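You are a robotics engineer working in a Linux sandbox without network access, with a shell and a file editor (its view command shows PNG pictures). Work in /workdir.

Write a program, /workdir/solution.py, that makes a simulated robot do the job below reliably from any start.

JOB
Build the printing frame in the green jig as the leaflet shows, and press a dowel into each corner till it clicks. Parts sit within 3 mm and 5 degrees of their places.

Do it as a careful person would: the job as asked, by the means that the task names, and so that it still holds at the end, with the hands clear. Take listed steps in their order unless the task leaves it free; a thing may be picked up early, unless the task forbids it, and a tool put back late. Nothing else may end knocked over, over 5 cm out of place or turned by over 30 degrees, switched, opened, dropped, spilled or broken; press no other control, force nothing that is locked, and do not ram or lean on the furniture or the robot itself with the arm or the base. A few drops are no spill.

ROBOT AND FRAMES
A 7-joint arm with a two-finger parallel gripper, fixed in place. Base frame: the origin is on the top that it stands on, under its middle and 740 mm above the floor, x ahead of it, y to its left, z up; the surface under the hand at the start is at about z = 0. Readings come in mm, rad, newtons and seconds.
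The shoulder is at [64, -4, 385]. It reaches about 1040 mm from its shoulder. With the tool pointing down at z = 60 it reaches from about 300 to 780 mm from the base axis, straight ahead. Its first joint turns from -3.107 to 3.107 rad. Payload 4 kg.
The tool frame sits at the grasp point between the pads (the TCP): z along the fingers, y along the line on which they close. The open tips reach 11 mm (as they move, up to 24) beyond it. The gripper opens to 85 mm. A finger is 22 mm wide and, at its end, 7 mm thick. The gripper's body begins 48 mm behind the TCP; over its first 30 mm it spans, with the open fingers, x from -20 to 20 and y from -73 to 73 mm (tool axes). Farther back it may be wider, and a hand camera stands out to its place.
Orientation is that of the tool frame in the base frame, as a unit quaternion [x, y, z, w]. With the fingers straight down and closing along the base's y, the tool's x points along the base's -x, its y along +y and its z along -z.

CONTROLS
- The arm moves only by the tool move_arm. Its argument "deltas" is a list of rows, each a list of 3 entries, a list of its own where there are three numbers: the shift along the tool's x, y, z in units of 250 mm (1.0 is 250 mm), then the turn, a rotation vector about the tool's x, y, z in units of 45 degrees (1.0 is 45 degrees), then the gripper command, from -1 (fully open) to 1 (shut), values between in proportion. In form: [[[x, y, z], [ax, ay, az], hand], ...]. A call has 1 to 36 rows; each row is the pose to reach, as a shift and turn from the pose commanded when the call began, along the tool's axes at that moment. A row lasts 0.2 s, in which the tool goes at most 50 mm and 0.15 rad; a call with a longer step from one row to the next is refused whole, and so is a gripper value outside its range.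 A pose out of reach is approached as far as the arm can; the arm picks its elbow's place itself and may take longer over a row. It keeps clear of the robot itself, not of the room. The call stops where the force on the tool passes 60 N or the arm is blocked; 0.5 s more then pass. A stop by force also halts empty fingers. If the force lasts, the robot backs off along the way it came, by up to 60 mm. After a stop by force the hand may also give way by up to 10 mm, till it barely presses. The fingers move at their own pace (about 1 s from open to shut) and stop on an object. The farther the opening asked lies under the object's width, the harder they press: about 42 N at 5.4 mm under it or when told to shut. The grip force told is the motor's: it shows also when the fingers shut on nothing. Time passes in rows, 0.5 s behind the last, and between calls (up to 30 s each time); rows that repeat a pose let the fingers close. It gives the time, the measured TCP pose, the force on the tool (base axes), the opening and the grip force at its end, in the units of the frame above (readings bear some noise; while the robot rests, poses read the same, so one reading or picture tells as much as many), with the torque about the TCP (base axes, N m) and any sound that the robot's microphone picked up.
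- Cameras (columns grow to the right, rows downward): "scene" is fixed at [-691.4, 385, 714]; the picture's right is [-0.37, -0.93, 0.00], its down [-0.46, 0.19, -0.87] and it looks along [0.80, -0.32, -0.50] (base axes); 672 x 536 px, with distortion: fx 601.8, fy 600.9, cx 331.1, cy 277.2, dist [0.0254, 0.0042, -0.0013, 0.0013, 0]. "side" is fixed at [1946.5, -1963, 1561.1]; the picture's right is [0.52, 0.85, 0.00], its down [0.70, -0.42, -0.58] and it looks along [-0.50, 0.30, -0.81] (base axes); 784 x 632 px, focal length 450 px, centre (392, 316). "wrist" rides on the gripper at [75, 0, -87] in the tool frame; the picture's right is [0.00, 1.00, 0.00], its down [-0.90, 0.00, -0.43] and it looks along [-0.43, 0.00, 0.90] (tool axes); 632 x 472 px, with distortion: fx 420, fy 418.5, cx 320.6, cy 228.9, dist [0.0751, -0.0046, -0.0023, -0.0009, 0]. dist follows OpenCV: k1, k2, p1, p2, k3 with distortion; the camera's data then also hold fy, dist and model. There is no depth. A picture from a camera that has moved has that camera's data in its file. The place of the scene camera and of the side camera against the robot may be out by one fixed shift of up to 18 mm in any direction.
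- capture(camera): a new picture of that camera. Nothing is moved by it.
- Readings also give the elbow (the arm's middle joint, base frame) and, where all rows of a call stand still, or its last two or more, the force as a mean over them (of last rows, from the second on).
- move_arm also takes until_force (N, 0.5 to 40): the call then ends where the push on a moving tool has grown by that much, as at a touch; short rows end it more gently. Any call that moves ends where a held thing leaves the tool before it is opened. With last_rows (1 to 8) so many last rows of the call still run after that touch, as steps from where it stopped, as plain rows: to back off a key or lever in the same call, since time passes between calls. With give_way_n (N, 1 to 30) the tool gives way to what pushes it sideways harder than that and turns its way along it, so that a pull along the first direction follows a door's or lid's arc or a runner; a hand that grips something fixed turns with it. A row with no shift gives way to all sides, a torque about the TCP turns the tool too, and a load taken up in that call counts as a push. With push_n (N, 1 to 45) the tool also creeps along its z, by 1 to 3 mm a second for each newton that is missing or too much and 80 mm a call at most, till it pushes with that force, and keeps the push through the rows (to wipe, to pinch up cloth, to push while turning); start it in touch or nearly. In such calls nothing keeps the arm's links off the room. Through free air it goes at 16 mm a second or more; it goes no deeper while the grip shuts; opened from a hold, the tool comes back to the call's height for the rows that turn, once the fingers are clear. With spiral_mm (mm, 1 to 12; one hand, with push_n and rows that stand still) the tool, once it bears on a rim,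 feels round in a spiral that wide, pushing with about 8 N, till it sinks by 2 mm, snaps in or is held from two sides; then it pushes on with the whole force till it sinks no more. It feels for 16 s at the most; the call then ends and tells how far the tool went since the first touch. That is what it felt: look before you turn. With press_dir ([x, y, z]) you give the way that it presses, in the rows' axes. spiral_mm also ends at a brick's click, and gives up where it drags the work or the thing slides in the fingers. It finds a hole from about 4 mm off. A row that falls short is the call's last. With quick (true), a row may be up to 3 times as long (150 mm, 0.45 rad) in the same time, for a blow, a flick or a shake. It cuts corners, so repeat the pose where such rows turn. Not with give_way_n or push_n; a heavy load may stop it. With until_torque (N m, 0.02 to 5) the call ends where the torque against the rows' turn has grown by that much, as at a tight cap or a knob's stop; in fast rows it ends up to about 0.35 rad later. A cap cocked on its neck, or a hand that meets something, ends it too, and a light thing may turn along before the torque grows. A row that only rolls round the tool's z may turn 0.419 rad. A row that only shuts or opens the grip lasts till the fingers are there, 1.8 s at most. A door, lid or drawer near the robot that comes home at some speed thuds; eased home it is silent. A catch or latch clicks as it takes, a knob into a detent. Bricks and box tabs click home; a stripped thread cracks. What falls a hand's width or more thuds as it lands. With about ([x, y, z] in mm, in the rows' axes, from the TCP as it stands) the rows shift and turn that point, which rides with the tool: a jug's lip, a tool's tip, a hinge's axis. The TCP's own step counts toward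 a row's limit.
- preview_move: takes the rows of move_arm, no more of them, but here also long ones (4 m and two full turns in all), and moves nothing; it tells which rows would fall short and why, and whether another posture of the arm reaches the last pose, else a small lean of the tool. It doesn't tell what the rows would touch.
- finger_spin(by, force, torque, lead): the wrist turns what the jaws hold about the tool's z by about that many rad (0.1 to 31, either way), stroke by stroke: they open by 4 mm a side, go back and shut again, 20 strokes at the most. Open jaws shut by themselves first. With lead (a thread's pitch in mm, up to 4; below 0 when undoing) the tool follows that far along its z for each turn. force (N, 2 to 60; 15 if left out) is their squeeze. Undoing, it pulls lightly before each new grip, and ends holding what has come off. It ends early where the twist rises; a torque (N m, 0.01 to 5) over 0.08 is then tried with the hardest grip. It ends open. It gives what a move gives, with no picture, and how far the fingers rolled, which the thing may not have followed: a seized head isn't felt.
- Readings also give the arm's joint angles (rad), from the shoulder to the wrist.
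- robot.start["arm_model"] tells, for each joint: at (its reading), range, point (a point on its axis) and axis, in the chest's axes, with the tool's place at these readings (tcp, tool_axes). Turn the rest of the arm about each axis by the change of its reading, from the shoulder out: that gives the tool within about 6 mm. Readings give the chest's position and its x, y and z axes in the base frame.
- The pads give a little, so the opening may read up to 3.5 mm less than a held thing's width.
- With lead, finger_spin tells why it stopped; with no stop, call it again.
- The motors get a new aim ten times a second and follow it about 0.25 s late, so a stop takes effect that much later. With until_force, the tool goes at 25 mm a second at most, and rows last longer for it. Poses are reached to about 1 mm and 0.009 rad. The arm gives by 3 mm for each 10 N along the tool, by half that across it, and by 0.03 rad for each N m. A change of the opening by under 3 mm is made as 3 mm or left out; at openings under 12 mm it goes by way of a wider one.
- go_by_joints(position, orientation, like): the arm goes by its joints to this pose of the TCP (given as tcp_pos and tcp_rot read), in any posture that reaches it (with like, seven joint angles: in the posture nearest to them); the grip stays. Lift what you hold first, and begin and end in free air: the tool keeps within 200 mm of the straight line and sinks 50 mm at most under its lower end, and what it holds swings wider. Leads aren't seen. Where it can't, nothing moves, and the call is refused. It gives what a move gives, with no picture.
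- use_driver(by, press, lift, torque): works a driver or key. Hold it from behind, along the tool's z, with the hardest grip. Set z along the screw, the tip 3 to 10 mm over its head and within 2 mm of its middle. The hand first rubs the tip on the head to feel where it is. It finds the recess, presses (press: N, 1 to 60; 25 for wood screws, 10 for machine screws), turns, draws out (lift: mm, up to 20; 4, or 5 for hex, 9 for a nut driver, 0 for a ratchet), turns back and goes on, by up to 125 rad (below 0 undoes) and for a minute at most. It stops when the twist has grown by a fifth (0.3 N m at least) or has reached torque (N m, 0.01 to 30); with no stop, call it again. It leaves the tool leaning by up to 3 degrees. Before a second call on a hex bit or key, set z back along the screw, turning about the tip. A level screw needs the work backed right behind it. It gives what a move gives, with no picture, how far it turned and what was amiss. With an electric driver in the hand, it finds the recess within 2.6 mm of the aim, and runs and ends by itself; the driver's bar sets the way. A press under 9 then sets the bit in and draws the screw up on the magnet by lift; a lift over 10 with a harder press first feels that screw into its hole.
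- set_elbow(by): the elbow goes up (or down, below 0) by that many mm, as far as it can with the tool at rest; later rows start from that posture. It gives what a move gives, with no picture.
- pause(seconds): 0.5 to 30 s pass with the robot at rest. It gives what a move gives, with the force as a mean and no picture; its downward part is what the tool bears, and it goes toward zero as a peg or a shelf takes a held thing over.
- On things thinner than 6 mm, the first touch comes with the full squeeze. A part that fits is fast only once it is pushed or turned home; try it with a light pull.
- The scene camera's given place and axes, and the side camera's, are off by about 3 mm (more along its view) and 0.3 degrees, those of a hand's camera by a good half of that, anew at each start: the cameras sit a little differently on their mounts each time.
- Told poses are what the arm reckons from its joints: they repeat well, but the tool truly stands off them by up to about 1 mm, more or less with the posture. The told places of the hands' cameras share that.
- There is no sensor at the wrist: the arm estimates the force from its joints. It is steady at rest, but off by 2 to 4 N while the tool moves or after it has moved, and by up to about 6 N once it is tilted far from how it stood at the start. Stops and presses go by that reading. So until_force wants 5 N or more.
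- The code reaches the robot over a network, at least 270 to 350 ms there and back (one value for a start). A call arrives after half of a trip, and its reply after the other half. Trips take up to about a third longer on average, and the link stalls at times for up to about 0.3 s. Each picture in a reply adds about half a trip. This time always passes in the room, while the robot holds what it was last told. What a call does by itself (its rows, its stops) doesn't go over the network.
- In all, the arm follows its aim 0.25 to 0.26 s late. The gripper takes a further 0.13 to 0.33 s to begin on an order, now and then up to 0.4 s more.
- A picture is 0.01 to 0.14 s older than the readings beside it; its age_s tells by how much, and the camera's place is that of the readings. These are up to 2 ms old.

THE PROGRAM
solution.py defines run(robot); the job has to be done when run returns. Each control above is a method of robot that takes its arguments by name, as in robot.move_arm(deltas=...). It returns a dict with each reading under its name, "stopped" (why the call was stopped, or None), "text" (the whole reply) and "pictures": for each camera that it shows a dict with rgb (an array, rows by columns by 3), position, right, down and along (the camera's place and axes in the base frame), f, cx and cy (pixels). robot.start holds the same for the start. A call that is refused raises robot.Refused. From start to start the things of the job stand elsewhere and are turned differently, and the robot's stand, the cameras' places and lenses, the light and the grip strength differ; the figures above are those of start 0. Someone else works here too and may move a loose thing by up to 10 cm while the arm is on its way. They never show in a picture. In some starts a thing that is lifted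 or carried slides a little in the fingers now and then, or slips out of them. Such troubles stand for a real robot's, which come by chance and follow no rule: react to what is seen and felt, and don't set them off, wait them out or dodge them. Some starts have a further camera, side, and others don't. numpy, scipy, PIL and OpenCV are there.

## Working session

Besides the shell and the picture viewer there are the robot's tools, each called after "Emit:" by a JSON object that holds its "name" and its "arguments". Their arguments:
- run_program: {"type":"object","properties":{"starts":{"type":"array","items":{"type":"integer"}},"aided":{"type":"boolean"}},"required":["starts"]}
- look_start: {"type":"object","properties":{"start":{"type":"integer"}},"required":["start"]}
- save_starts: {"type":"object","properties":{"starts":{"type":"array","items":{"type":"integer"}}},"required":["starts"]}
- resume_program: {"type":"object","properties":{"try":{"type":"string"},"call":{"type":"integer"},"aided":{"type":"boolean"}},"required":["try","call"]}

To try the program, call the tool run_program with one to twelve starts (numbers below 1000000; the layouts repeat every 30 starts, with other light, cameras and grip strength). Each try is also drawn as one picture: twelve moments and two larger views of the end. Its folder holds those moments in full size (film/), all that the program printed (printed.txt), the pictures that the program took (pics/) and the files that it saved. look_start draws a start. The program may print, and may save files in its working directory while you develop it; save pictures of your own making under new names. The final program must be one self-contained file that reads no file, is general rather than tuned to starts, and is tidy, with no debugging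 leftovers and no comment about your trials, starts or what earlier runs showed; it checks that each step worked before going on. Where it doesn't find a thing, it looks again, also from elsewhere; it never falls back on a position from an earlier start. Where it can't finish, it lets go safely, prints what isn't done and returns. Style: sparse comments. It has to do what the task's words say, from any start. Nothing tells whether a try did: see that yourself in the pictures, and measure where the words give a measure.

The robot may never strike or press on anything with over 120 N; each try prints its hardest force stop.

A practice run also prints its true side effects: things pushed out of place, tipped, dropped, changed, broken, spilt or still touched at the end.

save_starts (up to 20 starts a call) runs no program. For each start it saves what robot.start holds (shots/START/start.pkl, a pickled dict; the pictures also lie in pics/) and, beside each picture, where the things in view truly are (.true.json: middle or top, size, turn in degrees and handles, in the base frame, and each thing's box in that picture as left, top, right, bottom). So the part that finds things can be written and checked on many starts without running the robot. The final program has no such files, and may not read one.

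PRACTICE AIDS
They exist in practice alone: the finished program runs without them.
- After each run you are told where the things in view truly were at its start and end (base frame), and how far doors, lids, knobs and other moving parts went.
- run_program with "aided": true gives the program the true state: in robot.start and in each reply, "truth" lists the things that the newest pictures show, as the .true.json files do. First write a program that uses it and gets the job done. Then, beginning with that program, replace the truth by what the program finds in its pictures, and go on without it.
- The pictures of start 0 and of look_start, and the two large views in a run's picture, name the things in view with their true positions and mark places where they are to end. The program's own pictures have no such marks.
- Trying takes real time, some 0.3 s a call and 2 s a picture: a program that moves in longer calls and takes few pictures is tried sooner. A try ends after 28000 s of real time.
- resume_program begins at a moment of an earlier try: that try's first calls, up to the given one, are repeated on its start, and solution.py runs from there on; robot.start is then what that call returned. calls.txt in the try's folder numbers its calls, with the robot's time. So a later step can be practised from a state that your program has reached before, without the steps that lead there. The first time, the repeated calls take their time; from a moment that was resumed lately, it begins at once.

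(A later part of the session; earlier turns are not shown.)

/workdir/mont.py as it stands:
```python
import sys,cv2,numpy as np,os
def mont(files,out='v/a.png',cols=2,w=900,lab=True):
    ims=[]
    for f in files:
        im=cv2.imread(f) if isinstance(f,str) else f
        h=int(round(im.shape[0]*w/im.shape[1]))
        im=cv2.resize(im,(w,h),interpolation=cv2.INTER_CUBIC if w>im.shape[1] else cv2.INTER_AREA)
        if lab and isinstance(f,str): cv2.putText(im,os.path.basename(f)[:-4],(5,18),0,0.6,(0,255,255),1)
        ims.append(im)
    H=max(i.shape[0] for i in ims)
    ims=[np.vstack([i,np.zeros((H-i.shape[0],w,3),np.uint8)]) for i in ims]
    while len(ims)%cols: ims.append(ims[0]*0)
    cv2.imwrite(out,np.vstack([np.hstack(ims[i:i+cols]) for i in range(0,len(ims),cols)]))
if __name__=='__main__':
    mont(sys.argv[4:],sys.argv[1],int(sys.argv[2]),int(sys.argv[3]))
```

View /workdir/v/a.png

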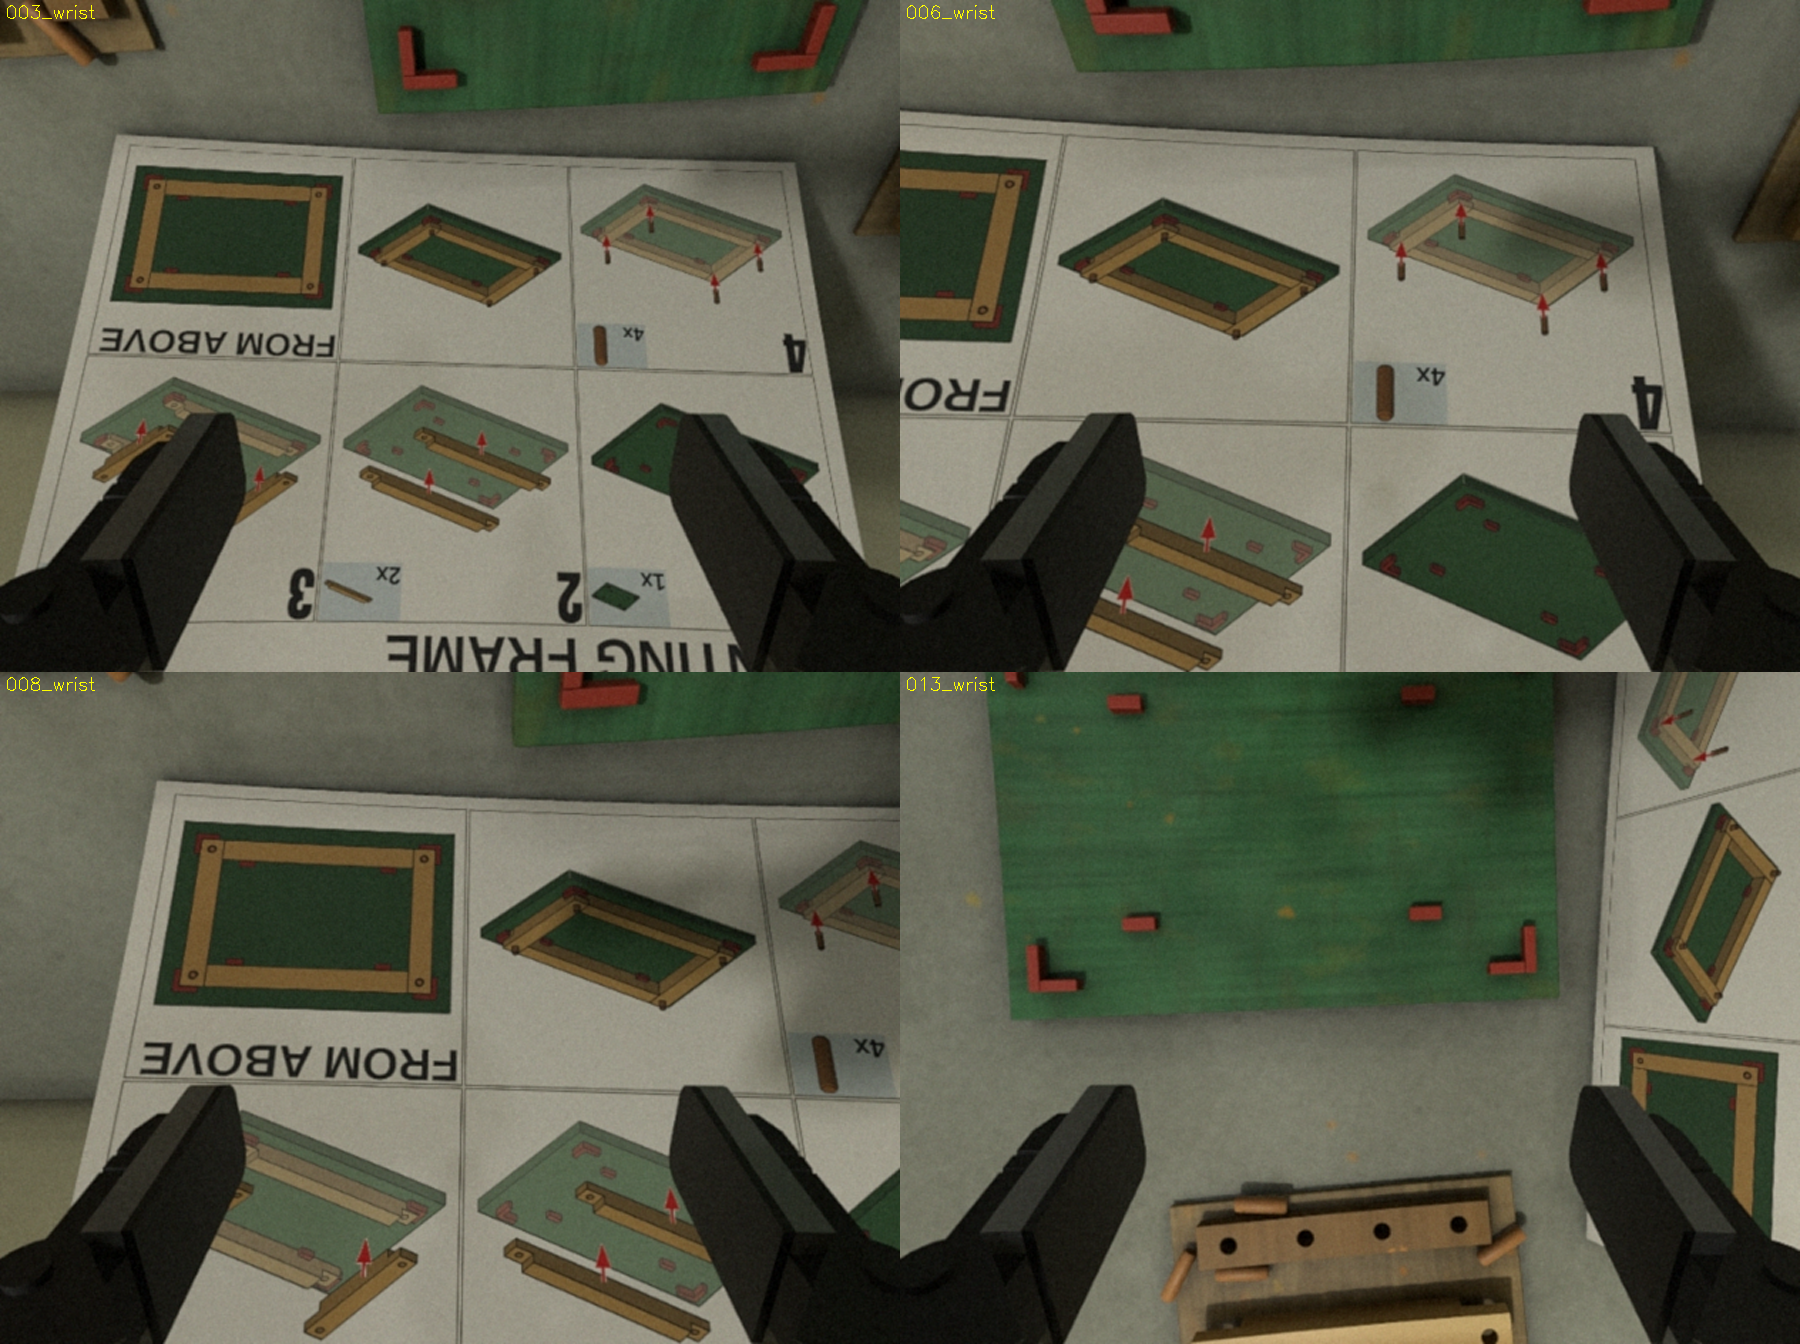

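View /workdir/v/b.png

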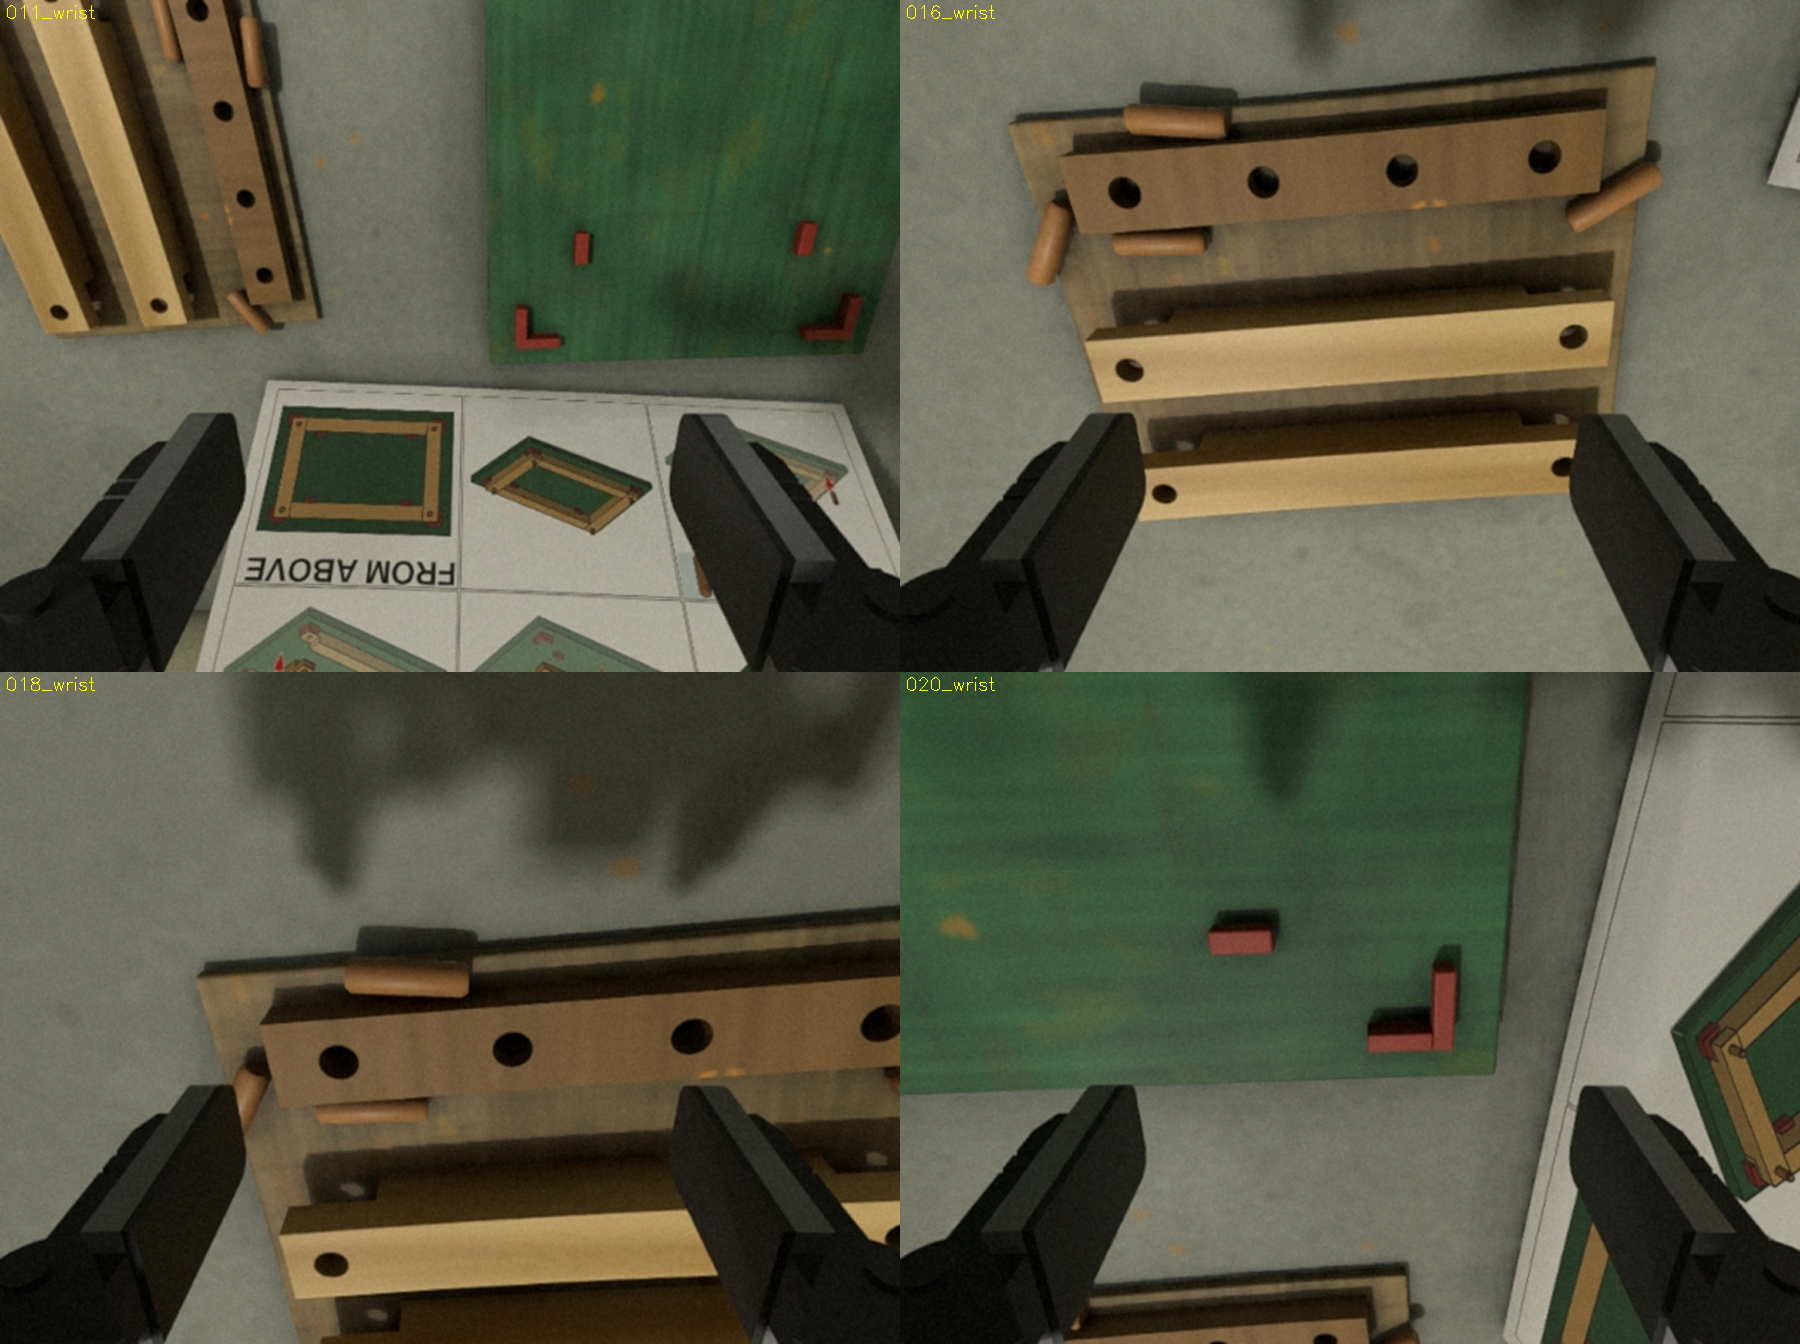

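```bash
cd /workdir; cat > dev.py <<'EOF'
import json,cv2,numpy as np,pickle
def load(f):
    f=f[:-4] if f.endswith('.png') else f
    d=json.load(open(f+'.json'))
    for k in ('position','right','down','along','dist'):
        if k in d: d[k]=np.array(d[k],float)
    d['rgb']=cv2.imread(f+'.png')[:,:,::-1].copy()
    return d
def K(d): return np.array([[d['f'],0,d['cx']],[0,d.get('fy',d['f']),d['cy']],[0,0,1]])
def Rm(d): return np.array([d['right'],d['down'],d['along']])
def proj(d,P):
    P=np.asarray(P,float).reshape(-1,3); c=(P-d['position'])@Rm(d).T
    return cv2.projectPoints(c,np.zeros(3),np.zeros(3),K(d),d.get('dist',np.zeros(5)))[0].reshape(-1,2)
def ray(d,uv):
    n=cv2.undistortPoints(np.array(uv,float).reshape(-1,1,2),K(d),d.get('dist',np.zeros(5))).reshape(-1,2)
    return np.c_[n,np.ones(len(n))]@Rm(d)
def onz(d,uv,z):
    r=ray(d,uv); return d['position']+r*((z-d['position'][2])/r[:,2])[:,None]
def tri(obs):
    A=np.zeros((3,3));b=np.zeros(3)
    for d,uv in obs:
        r=ray(d,uv)[0]; r/=np.linalg.norm(r); M=np.eye(3)-np.outer(r,r); A+=M; b+=M@d['position']
    p=np.linalg.solve(A,b); return p,[np.round(proj(d,p)[0]-uv,1) for d,uv in obs]
def ortho(d,c,yaw,half,z,s):
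    u=np.array([np.cos(yaw),np.sin(yaw),0]);v=np.array([-np.sin(yaw),np.cos(yaw),0])
    X,Y=np.meshgrid(np.arange(-half[0],half[0],1/s),-np.arange(-half[1],half[1],1/s))
    P=np.array([c[0],c[1],z])+X[...,None]*u+Y[...,None]*v
    q=proj(d,P).reshape(X.shape+(2,)).astype(np.float32)
    return cv2.remap(d['rgb'],q[...,0],q[...,1],cv2.INTER_CUBIC)
EOF
python3 - <<'EOF'
from dev import *
P='runs/004_start0/pics/'
d={k:load(P+f'{k:03d}_wrist') for k in (0,3,6,8,11,13,16,18,20)}
s=632/900
def px(x,y,ox=0,oy=0): return np.array([(x-ox+.5)*s-.5,(y-oy+.5)*s-.5])
# jig corner, L corner
print(tri([(d[20],px(1494,1073,900,672)),(d[13],px(1559,996,900,672)),(d[11],px(490,363)),(d[3],px(378,113))]))
print(tri([(d[20],px(1451,1049,900,672)),(d[13],px(1536,973,900,672)),(d[11],px(517,348)),(d[3],px(404,88))]))
EOF
python3 -c "import torch" ; python3 -c "import mujoco"; pip list 2>/dev/null | head -50; which gcc g++ cc
```

```text
(array([375.84256011, 379.95527443,  19.95850464]), [array([-0.4, -0.2]), array([0.1, 0.7]), array([ 0.3, -0. ]), array([0.3, 0.3])])
(array([359.57636482, 361.84421376,  30.88269505]), [array([0.1, 0.2]), array([-0.1, -1. ]), array([-0.5, -0.5]), array([-0.4,  0.7])])Traceback (most recent call last):
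  File "<string>", line 1, in <module>
    import torch
ModuleNotFoundError: No module named 'torch'
which: no gcc in (/usr/local/sbin:/usr/local/bin:/usr/sbin:/usr/bin:/sbin:/bin)
which: no g++ in (/usr/local/sbin:/usr/local/bin:/usr/sbin:/usr/bin:/sbin:/bin)
which: no cc in (/usr/local/sbin:/usr/local/bin:/usr/sbin:/usr/bin:/sbin:/bin)
```

View /workdir/runs/004_start0/film.png

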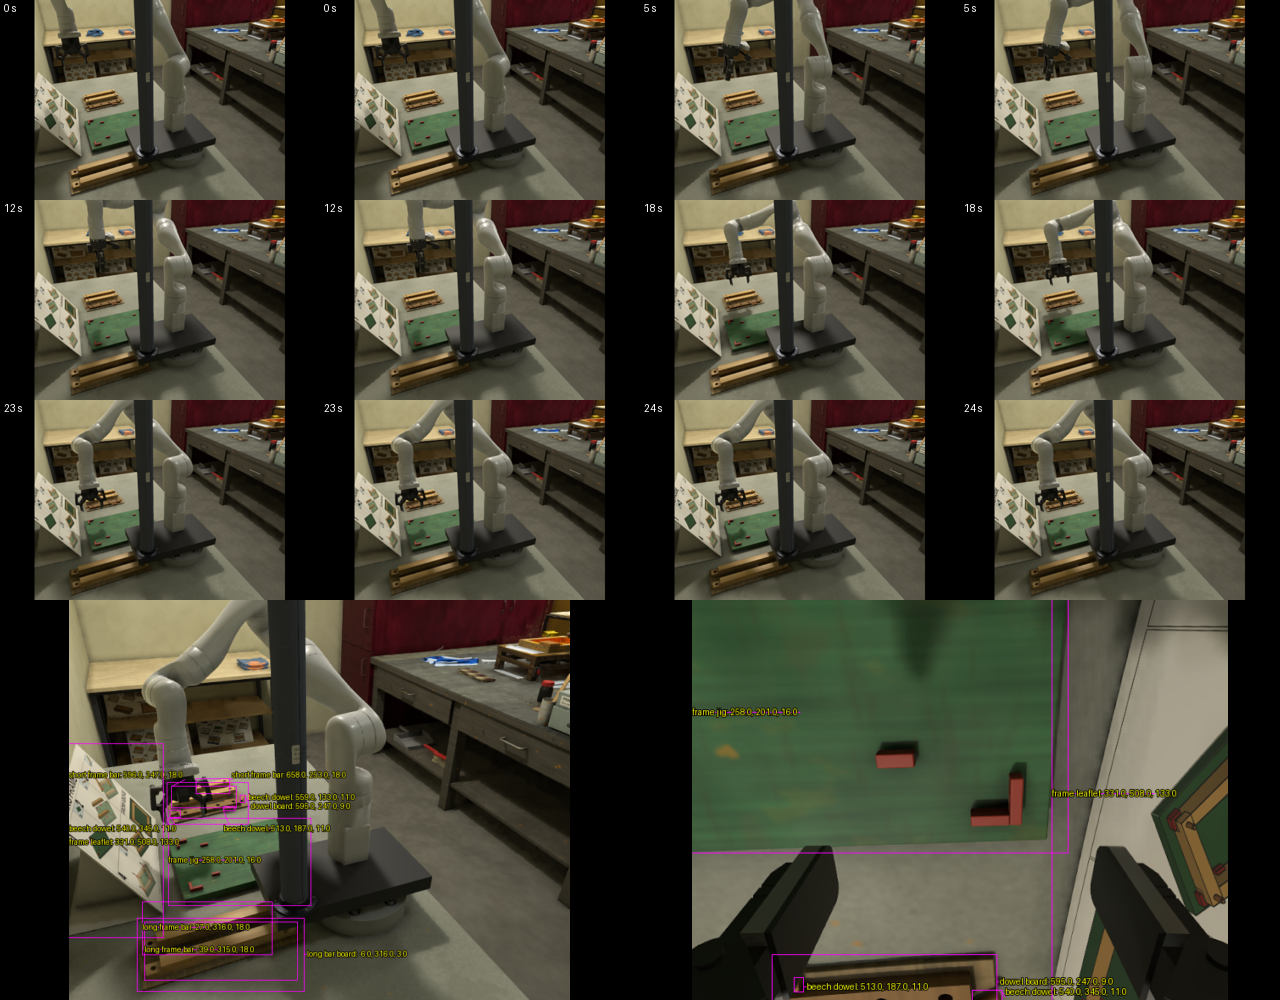

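```bash
cd /workdir; python3 - <<'EOF'
from dev import *
P='runs/004_start0/pics/'
d={k:load(P+f'{k:03d}_wrist') for k in (0,3,6,8,11,13,16,18,20)}
def grid(im,half,s,step=10):
    im=np.clip(im[:,:,::-1].astype(float)*1.5,0,255).astype(np.uint8).copy()
    o=im.copy()
    for x in range(-half[0],half[0],step):
        cv2.line(o,(int((x+half[0])*s),0),(int((x+half[0])*s),9999),(255,255,255),1)
    for y in range(-half[1],half[1],step):
        cv2.line(o,(0,int((y+half[1])*s)),(9999,int((y+half[1])*s)),(255,255,255),1)
    return cv2.addWeighted(im,.8,o,.2,0)
yaw=np.radians(-88);u=np.array([np.cos(yaw),np.sin(yaw)]);v=np.array([-u[1],u[0]])
c=np.array([258,201])-120*u+90*v
a=grid(ortho(d[20],c,yaw,(70,50),31,7),(70,50),7)
b=grid(ortho(d[18],(540,200),np.radians(95),(70,50),18,7),(70,50),7)
e=grid(ortho(d[16],(595,247),np.radians(95),(140,100),18,3.5),(140,100),3.5)
f=grid(ortho(d[16],(595,247),np.radians(95),(140,100),30,3.5),(140,100),3.5)
cv2.imwrite('v/a.png',np.vstack([np.hstack([a,b]),np.hstack([e,f])]))
EOF
cat > solution.py <<'EOF'
import numpy as np, time, pickle, os
from scipy.spatial.transform import Rotation as Rot

def down(yaw,tilt=0):
    x=np.array([np.cos(yaw),np.sin(yaw),0]); z=np.array([0,0,-1.]); y=np.cross(z,x)
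    return np.column_stack([x,y,z])@Rot.from_rotvec([0,tilt,0]).as_matrix()

class A:
    def __init__(s,robot):
        s.r=robot; s.last=robot.start; s.p=np.array(s.last['tcp_pos'],float); s.R=Rot.from_quat(s.last['tcp_rot']).as_matrix(); s.g=-1
    def go(s,p,R,**kw):
        p=np.array(p,float)
        d=s.R.T@(p-s.p); w=Rot.from_matrix(s.R.T@R).as_rotvec()
        n=int(max(1,np.ceil(np.linalg.norm(d)/40),np.ceil(np.linalg.norm(w)/0.13)))
        rows=[[list(d*(i/n)/250),list(w*(i/n)/(np.pi/4)),s.g] for i in range(1,n+1)]
        s.last=s.r.move_arm(deltas=rows,**kw)
        print('go',p,'->',s.last['tcp_pos'],s.last['stopped'],s.last['joint angles'],s.last['width'],s.last['wrist_force'],s.last['grasp_force'])
        s.p,s.R=p,R
        if s.last['stopped']: s.p=np.array(s.last['tcp_pos'],float)
    def shot(s,c='wrist'):
        return s.r.capture(camera=c)
    def grip(s,w):
        s.g=1-2*w/85.; s.go(s.p,s.R)

def run(robot):
    print(os.getcwd(),os.listdir('.'),os.path.exists('/workdir/dev.py'))
    a=A(robot)
    a.go([420,0,330],down(0.0+np.pi-0.01))
    a.go([420,0,330],down(np.pi/2))
    a.go([400,0,330],down(0.6,0.0)); a.shot()
    a.go([350,150,330],down(0.6,0.0)); a.shot()
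    a.go([150,350,330],down(1.5,0.0)); a.shot()
    a.go([0,370,300],down(1.57,0.0)); a.shot()
    a.go([0,370,300],down(1.57,0.43)); a.shot()
    a.go([150,350,330],down(1.5,0.0))
    a.go([450,0,200],down(np.pi/2))
    a.go([450,0,60],down(np.pi/2))
    for w in (85,60,40,30,20,14,0):
        a.grip(w); a.shot()
        a.go([450,0,35],a.R)
        a.go([450,0,0],a.R,until_force=6)
        print(a.last['text'])
        a.go([450,0,60],a.R)
    a.shot('scene')
EOF
```

```text
(no output)
```

View /workdir/v/a.png

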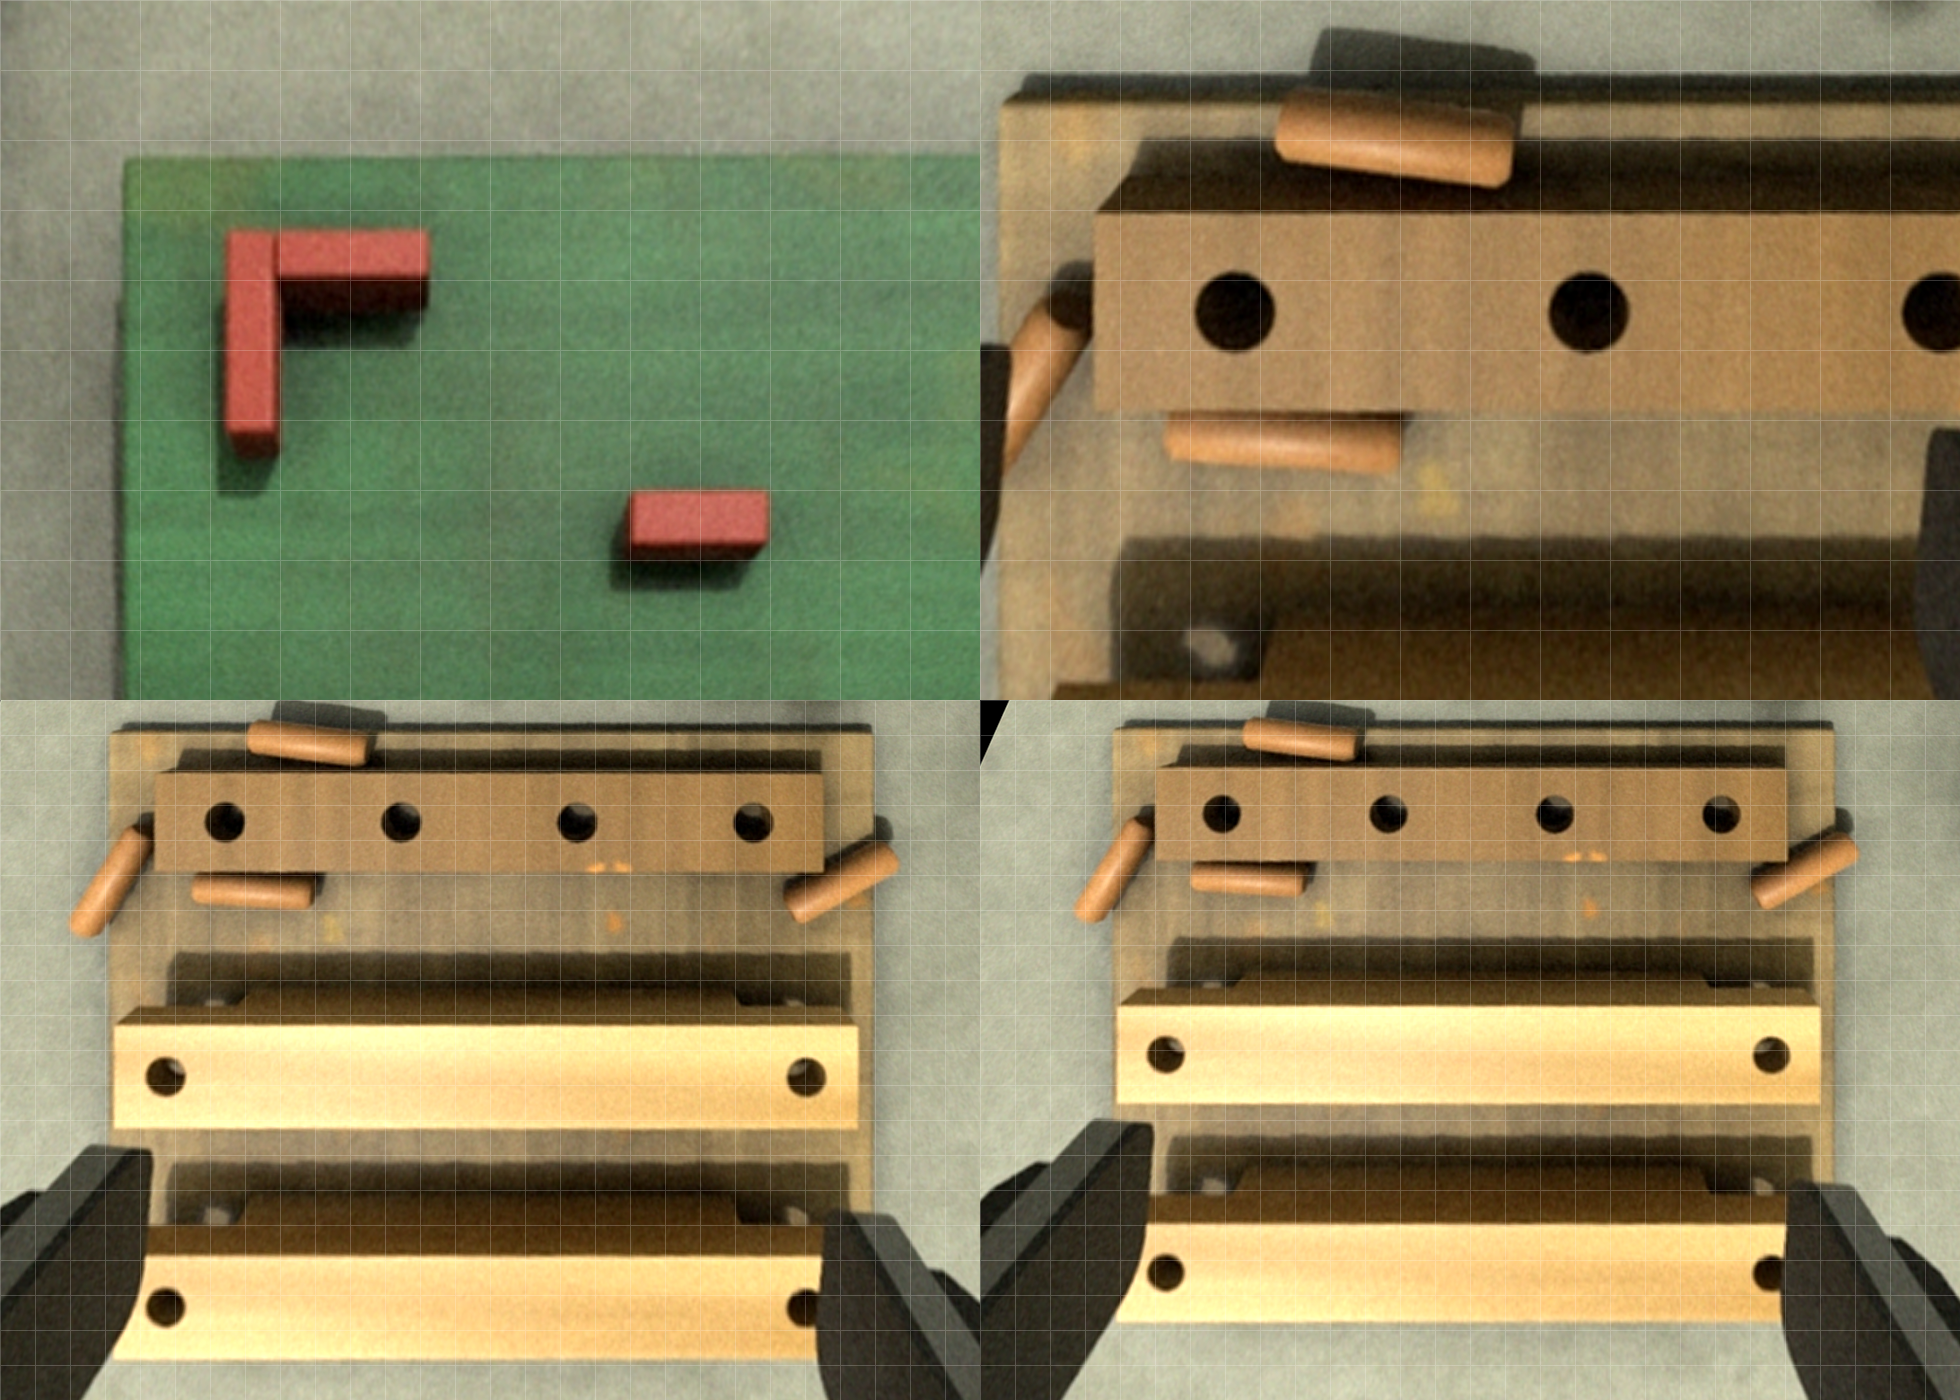

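Emit:
{"name": "run_program", "arguments": {"starts": [16]}}

```text
start 16: the program ran to its end; ended at 66 s after 51 calls; force stops 0; side effects: none; picture: runs/005_start16/film.png
truly, at the start (base frame, mm): frame jig middle [325.0, 290.0, 16.0], turned 0.0 degrees; long frame bar middle [9.0, 352.0, 18.0], turned 84.0 degrees; short frame bar middle [632.0, 334.0, 18.0], turned 94.0 degrees; long frame bar middle [75.0, 345.0, 18.0], turned 84.0 degrees; short frame bar middle [710.0, 298.0, 18.0], turned 97.0 degrees; beech dowel middle [515.0, 323.0, 5.0], turned -137.0 degrees; beech dowel middle [674.0, 212.0, 11.0], turned -46.0 degrees; beech dowel middle [539.0, 268.0, 5.0], turned -167.0 degrees; beech dowel middle [565.0, 435.0, 5.0], turned 67.0 degrees; dowel board middle [647.0, 291.0, 9.0], turned 7.0 degrees
truly, at the end (base frame, mm): frame jig middle [325.0, 290.0, 16.0], turned 0.0 degrees; long frame bar middle [9.0, 352.0, 18.0], turned 84.0 degrees; short frame bar middle [632.0, 334.0, 18.0], turned 94.0 degrees; long frame bar middle [75.0, 345.0, 18.0], turned 84.0 degrees; short frame bar middle [710.0, 298.0, 18.0], turned 97.0 degrees; beech dowel middle [515.0, 323.0, 5.0], turned -137.0 degrees; beech dowel middle [674.0, 212.0, 11.0], turned -46.0 degrees; beech dowel middle [539.0, 268.0, 5.0], turned -167.0 degrees; beech dowel middle [565.0, 435.0, 5.0], turned 67.0 degrees; dowel board middle [647.0, 291.0, 9.0], turned 7.0 degrees
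-0.353, 0.904, -0.51, 2.044, 1.023, 0.468, 0.628] 20.4 [1.5, 0.0, -1.8] 0.1
go [450.   0.  60.] -> [450.8, 0.5, 59.9] None [-0.356, 0.906, -0.513, 2.04, 1.018, 0.473, 0.634] 14.4 [0.5, 1.5, -1.1] 0.0
go [450.   0.  35.] -> [450.6, 0.9, 34.6] None [-0.309, 0.953, -0.442, 2.035, 1.079, 0.408, 0.576] 14.4 [0.7, 1.4, -0.6] 0.1
go [450.   0.   0.] -> [449.7, 0.6, 24.5] stopped in row 1: the force on the tool changed by as much as was asked; the commanded pose now lies on the row's line, as far along as the tool got [-0.288, 0.972, -0.407, 2.035, 1.107, 0.377, 0.548] 14.4 [0.0, 0.2, -0.1] 0.0
clock: 58.4
tcp_pos: [449.7, 0.6, 24.5]
tcp_rot: [0.705, 0.709, -0.001, 0.001]
wrist_force: [0.0, 0.2, -0.1]
moment: [-0.06, 0.17, 0.01]
width: 14.4
grasp_force: 0.0
joint angles: [-0.288, 0.972, -0.407, 2.035, 1.107, 0.377, 0.548]
elbow: [389.9, -104.2, 623.9]
joints allow a turn about the tool's z of: [5.76, -2.618]
chest position: [-0.0, 0.1, 384.7]
chest axes: [[1.0, 0.0, 0.0], [0.0, 1.0, 0.0], [0.0, 0.0, 1.0]]
stopped in row 1: the force on the tool changed by as much as was asked; the commanded pose now lies on the row's line, as far along as the tool got
go [450.   0.  60.] -> [451.1, -0.1, 60.6] None [-0.353, 0.901, -0.506, 2.044, 1.016, 0.466, 0.637] 14.4 [0.1, 2.0, -1.5] 0.0
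go [450.   0.  60.] -> [450.7, -0.1, 59.8] None [-0.354, 0.904, -0.506, 2.042, 1.014, 0.468, 0.639] 0.0 [-0.2, 2.3, -1.3] 33.7
go [450.   0.  35.] -> [451.4, -0.0, 34.4] None [-0.307, 0.953, -0.436, 2.033, 1.073, 0.403, 0.583] 0.0 [1.0, -0.3, -1.5] 33.5
go [450.   0.   0.] -> [450.7, 0.6, 24.0] stopped in row 1: the force on the tool changed by as much as was asked; the commanded pose now lies on the row's line, as far along as the tool got [-0.284, 0.972, -0.403, 2.033, 1.1, 0.374, 0.555] 0.0 [0.0, 0.9, 0.9] 34.2
clock: 64.3
tcp_pos: [450.7, 0.6, 24.0]
tcp_rot: [0.705, 0.709, -0.001, 0.001]
wrist_force: [0.0, 0.9, 0.9]
moment: [-0.15, 0.1, -0.09]
width: 0.0
grasp_force: 34.2
joint angles: [-0.284, 0.972, -0.403, 2.033, 1.1, 0.374, 0.555]
elbow: [389.8, -103.1, 624.0]
joints allow a turn about the tool's z of: [5.76, -2.618]
chest position: [-0.0, 0.1, 384.7]
chest axes: [[1.0, 0.0, 0.0], [0.0, 1.0, 0.0], [0.0, 0.0, 1.0]]
stopped in row 1: the force on the tool changed by as much as was asked; the commanded pose now lies on the row's line, as far along as the tool got
go [450.   0.  60.] -> [450.8, -0.4, 60.0] None [-0.349, 0.901, -0.499, 2.044, 1.011, 0.461, 0.641] 0.0 [0.7, -0.1, -1.7] 34.0
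```

```bash
cd /workdir; R=runs/005_start16; head -1 $R/printed.txt; grep '^go' $R/printed.txt | sed 's/stopped in row.*got/STOP/' | grep -v ' 35\.\]' | cut -c1-170; ls $R/pics/*.png; P=$R/pics; python3 mont.py v/a.png 3 632 $(ls $P/*wrist.png | tail -n +2 | head -12)
```

```text
/workdir/runs/005_start16 ['.link', 'solution.py', 'printed.txt', 'pics'] True
go [420.   0. 330.] -> [419.6, 0.3, 330.1] None [-0.86, 0.447, -1.187, 1.861, 0.457, 1.143, 2.644] 85.2 [0.7, 0.2, -1.6] 0.1
go [420.   0. 330.] -> [419.9, 0.5, 329.8] None [-0.6, 0.295, -0.756, 1.864, 0.23, 1.072, 1.325] 85.2 [3.1, 1.8, -0.2] 0.0
go [400.   0. 330.] -> [399.5, 0.5, 330.2] None [-0.471, 0.209, -0.555, 1.922, 0.124, 1.047, 0.464] 85.2 [1.1, -0.4, -0.9] 0.0
go [350. 150. 330.] -> [349.4, 150.2, 329.6] None [-0.103, 0.194, -0.675, 1.958, 0.14, 1.04, -0.03] 85.2 [2.6, 0.7, 0.6] 0.0
go [150. 350. 330.] -> [150.1, 349.8, 330.0] None [0.562, 0.367, -0.988, 1.855, 0.337, 1.103, -0.173] 85.2 [1.6, 0.0, -1.4] 0.0
go [  0. 370. 300.] -> [-0.4, 369.4, 299.7] None [1.038, 0.443, -0.953, 1.878, 0.422, 1.037, -0.597] 85.2 [-0.1, 0.2, -0.5] 0.0
go [  0. 370. 300.] -> [-0.6, 369.7, 299.5] None [0.97, 0.141, -0.918, 2.272, 0.581, 0.429, -0.782] 85.2 [0.4, 0.5, -1.7] 0.0
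go [150. 350. 330.] -> [149.8, 349.4, 330.8] None [0.51, 0.391, -1.066, 1.859, 0.372, 1.11, -0.208] 85.2 [-0.5, 0.4, -2.1] 0.1
go [450.   0. 200.] -> [450.2, 0.1, 199.5] None [-0.593, 0.672, -0.874, 1.967, 0.698, 0.838, 0.897] 85.2 [2.7, -0.1, 0.5] 0.1
go [450.   0.  60.] -> [450.0, 0.5, 59.7] None [-0.379, 0.918, -0.548, 2.039, 1.047, 0.499, 0.602] 85.2 [-0.9, -0.7, -1.6] 0.1
go [450.   0.  60.] -> [449.8, 0.3, 60.1] None [-0.377, 0.916, -0.545, 2.042, 1.051, 0.496, 0.597] 85.2 [-1.1, -0.7, -1.7] 0.1
go [450.   0.   0.] -> [449.7, 0.2, 10.9] STOP [-0.286, 1.007, -0.401, 2.028, 1.182, 0.367, 0.473] 85.2 [0.5, 0.7, -0.2] 0.0
go [450.   0.  60.] -> [450.0, 0.1, 59.7] None [-0.372, 0.913, -0.536, 2.04, 1.042, 0.489, 0.604] 85.2 [0.2, 0.9, -1.0] 0.0
go [450.   0.  60.] -> [450.0, 0.3, 60.0] None [-0.374, 0.915, -0.539, 2.04, 1.042, 0.492, 0.613] 60.4 [1.1, 0.1, -1.6] 0.1
go [450.   0.   0.] -> [449.6, -0.0, 18.9] STOP [-0.297, 0.99, -0.419, 2.032, 1.15, 0.382, 0.511] 60.4 [1.4, 2.4, -1.2] 0.1
go [450.   0.  60.] -> [450.0, 0.6, 60.0] None [-0.368, 0.911, -0.531, 2.04, 1.037, 0.485, 0.616] 60.4 [0.3, 1.2, 0.1] 0.1
go [450.   0.  60.] -> [450.1, 0.2, 60.1] None [-0.37, 0.911, -0.532, 2.04, 1.035, 0.487, 0.62] 40.4 [0.4, 1.2, 0.1] 0.0
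go [450.   0.   0.] -> [450.2, 0.1, 22.3] STOP [-0.3, 0.981, -0.424, 2.032, 1.131, 0.389, 0.531] 40.4 [-0.5, 0.9, 1.7] 0.2
go [450.   0.  60.] -> [450.5, 0.3, 60.1] None [-0.365, 0.908, -0.525, 2.04, 1.03, 0.482, 0.623] 40.4 [3.3, -0.1, -1.2] 0.0
go [450.   0.  60.] -> [450.7, 0.2, 60.0] None [-0.367, 0.909, -0.527, 2.039, 1.028, 0.483, 0.627] 30.4 [3.5, 0.5, -1.0] 0.1
go [450.   0.   0.] -> [449.7, -0.3, 23.6] STOP [-0.297, 0.977, -0.419, 2.033, 1.122, 0.384, 0.538] 30.4 [0.5, 1.1, -0.2] 0.1
go [450.   0.  60.] -> [450.1, 0.5, 60.3] None [-0.36, 0.906, -0.517, 2.044, 1.026, 0.475, 0.625] 30.4 [1.2, 0.0, -1.3] 0.0
go [450.   0.  60.] -> [450.2, 0.4, 60.2] None [-0.36, 0.906, -0.518, 2.042, 1.025, 0.476, 0.628] 20.4 [1.4, 0.0, -1.4] 0.0
go [450.   0.   0.] -> [449.9, -0.3, 24.4] STOP [-0.293, 0.974, -0.414, 2.035, 1.114, 0.38, 0.545] 20.4 [0.7, 0.2, 0.0] 0.0
go [450.   0.  60.] -> [450.6, 0.7, 59.9] None [-0.353, 0.904, -0.51, 2.044, 1.023, 0.468, 0.628] 20.4 [1.5, 0.0, -1.8] 0.1
go [450.   0.  60.] -> [450.8, 0.5, 59.9] None [-0.356, 0.906, -0.513, 2.04, 1.018, 0.473, 0.634] 14.4 [0.5, 1.5, -1.1] 0.0
go [450.   0.   0.] -> [449.7, 0.6, 24.5] STOP [-0.288, 0.972, -0.407, 2.035, 1.107, 0.377, 0.548] 14.4 [0.0, 0.2, -0.1] 0.0
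go [450.   0.  60.] -> [451.1, -0.1, 60.6] None [-0.353, 0.901, -0.506, 2.044, 1.016, 0.466, 0.637] 14.4 [0.1, 2.0, -1.5] 0.0
go [450.   0.  60.] -> [450.7, -0.1, 59.8] None [-0.354, 0.904, -0.506, 2.042, 1.014, 0.468, 0.639] 0.0 [-0.2, 2.3, -1.3] 33.7
go [450.   0.   0.] -> [450.7, 0.6, 24.0] STOP [-0.284, 0.972, -0.403, 2.033, 1.1, 0.374, 0.555] 0.0 [0.0, 0.9, 0.9] 34.2
go [450.   0.  60.] -> [450.8, -0.4, 60.0] None [-0.349, 0.901, -0.499, 2.044, 1.011, 0.461, 0.641] 0.0 [0.7, -0.1, -1.7] 34.0
runs/005_start16/pics/000_scene.png
runs/005_start16/pics/000_side.png
runs/005_start16/pics/000_wrist.png
runs/005_start16/pics/005_wrist.png
runs/005_start16/pics/007_wrist.png
runs/005_start16/pics/010_wrist.png
runs/005_start16/pics/012_wrist.png
runs/005_start16/pics/014_wrist.png
runs/005_start16/pics/021_wrist.png
runs/005_start16/pics/027_wrist.png
runs/005_start16/pics/033_wrist.png
runs/005_start16/pics/039_wrist.png
runs/005_start16/pics/045_wrist.png
runs/005_start16/pics/051_wrist.png
runs/005_start16/pics/057_wrist.png
runs/005_start16/pics/062_scene.png
```

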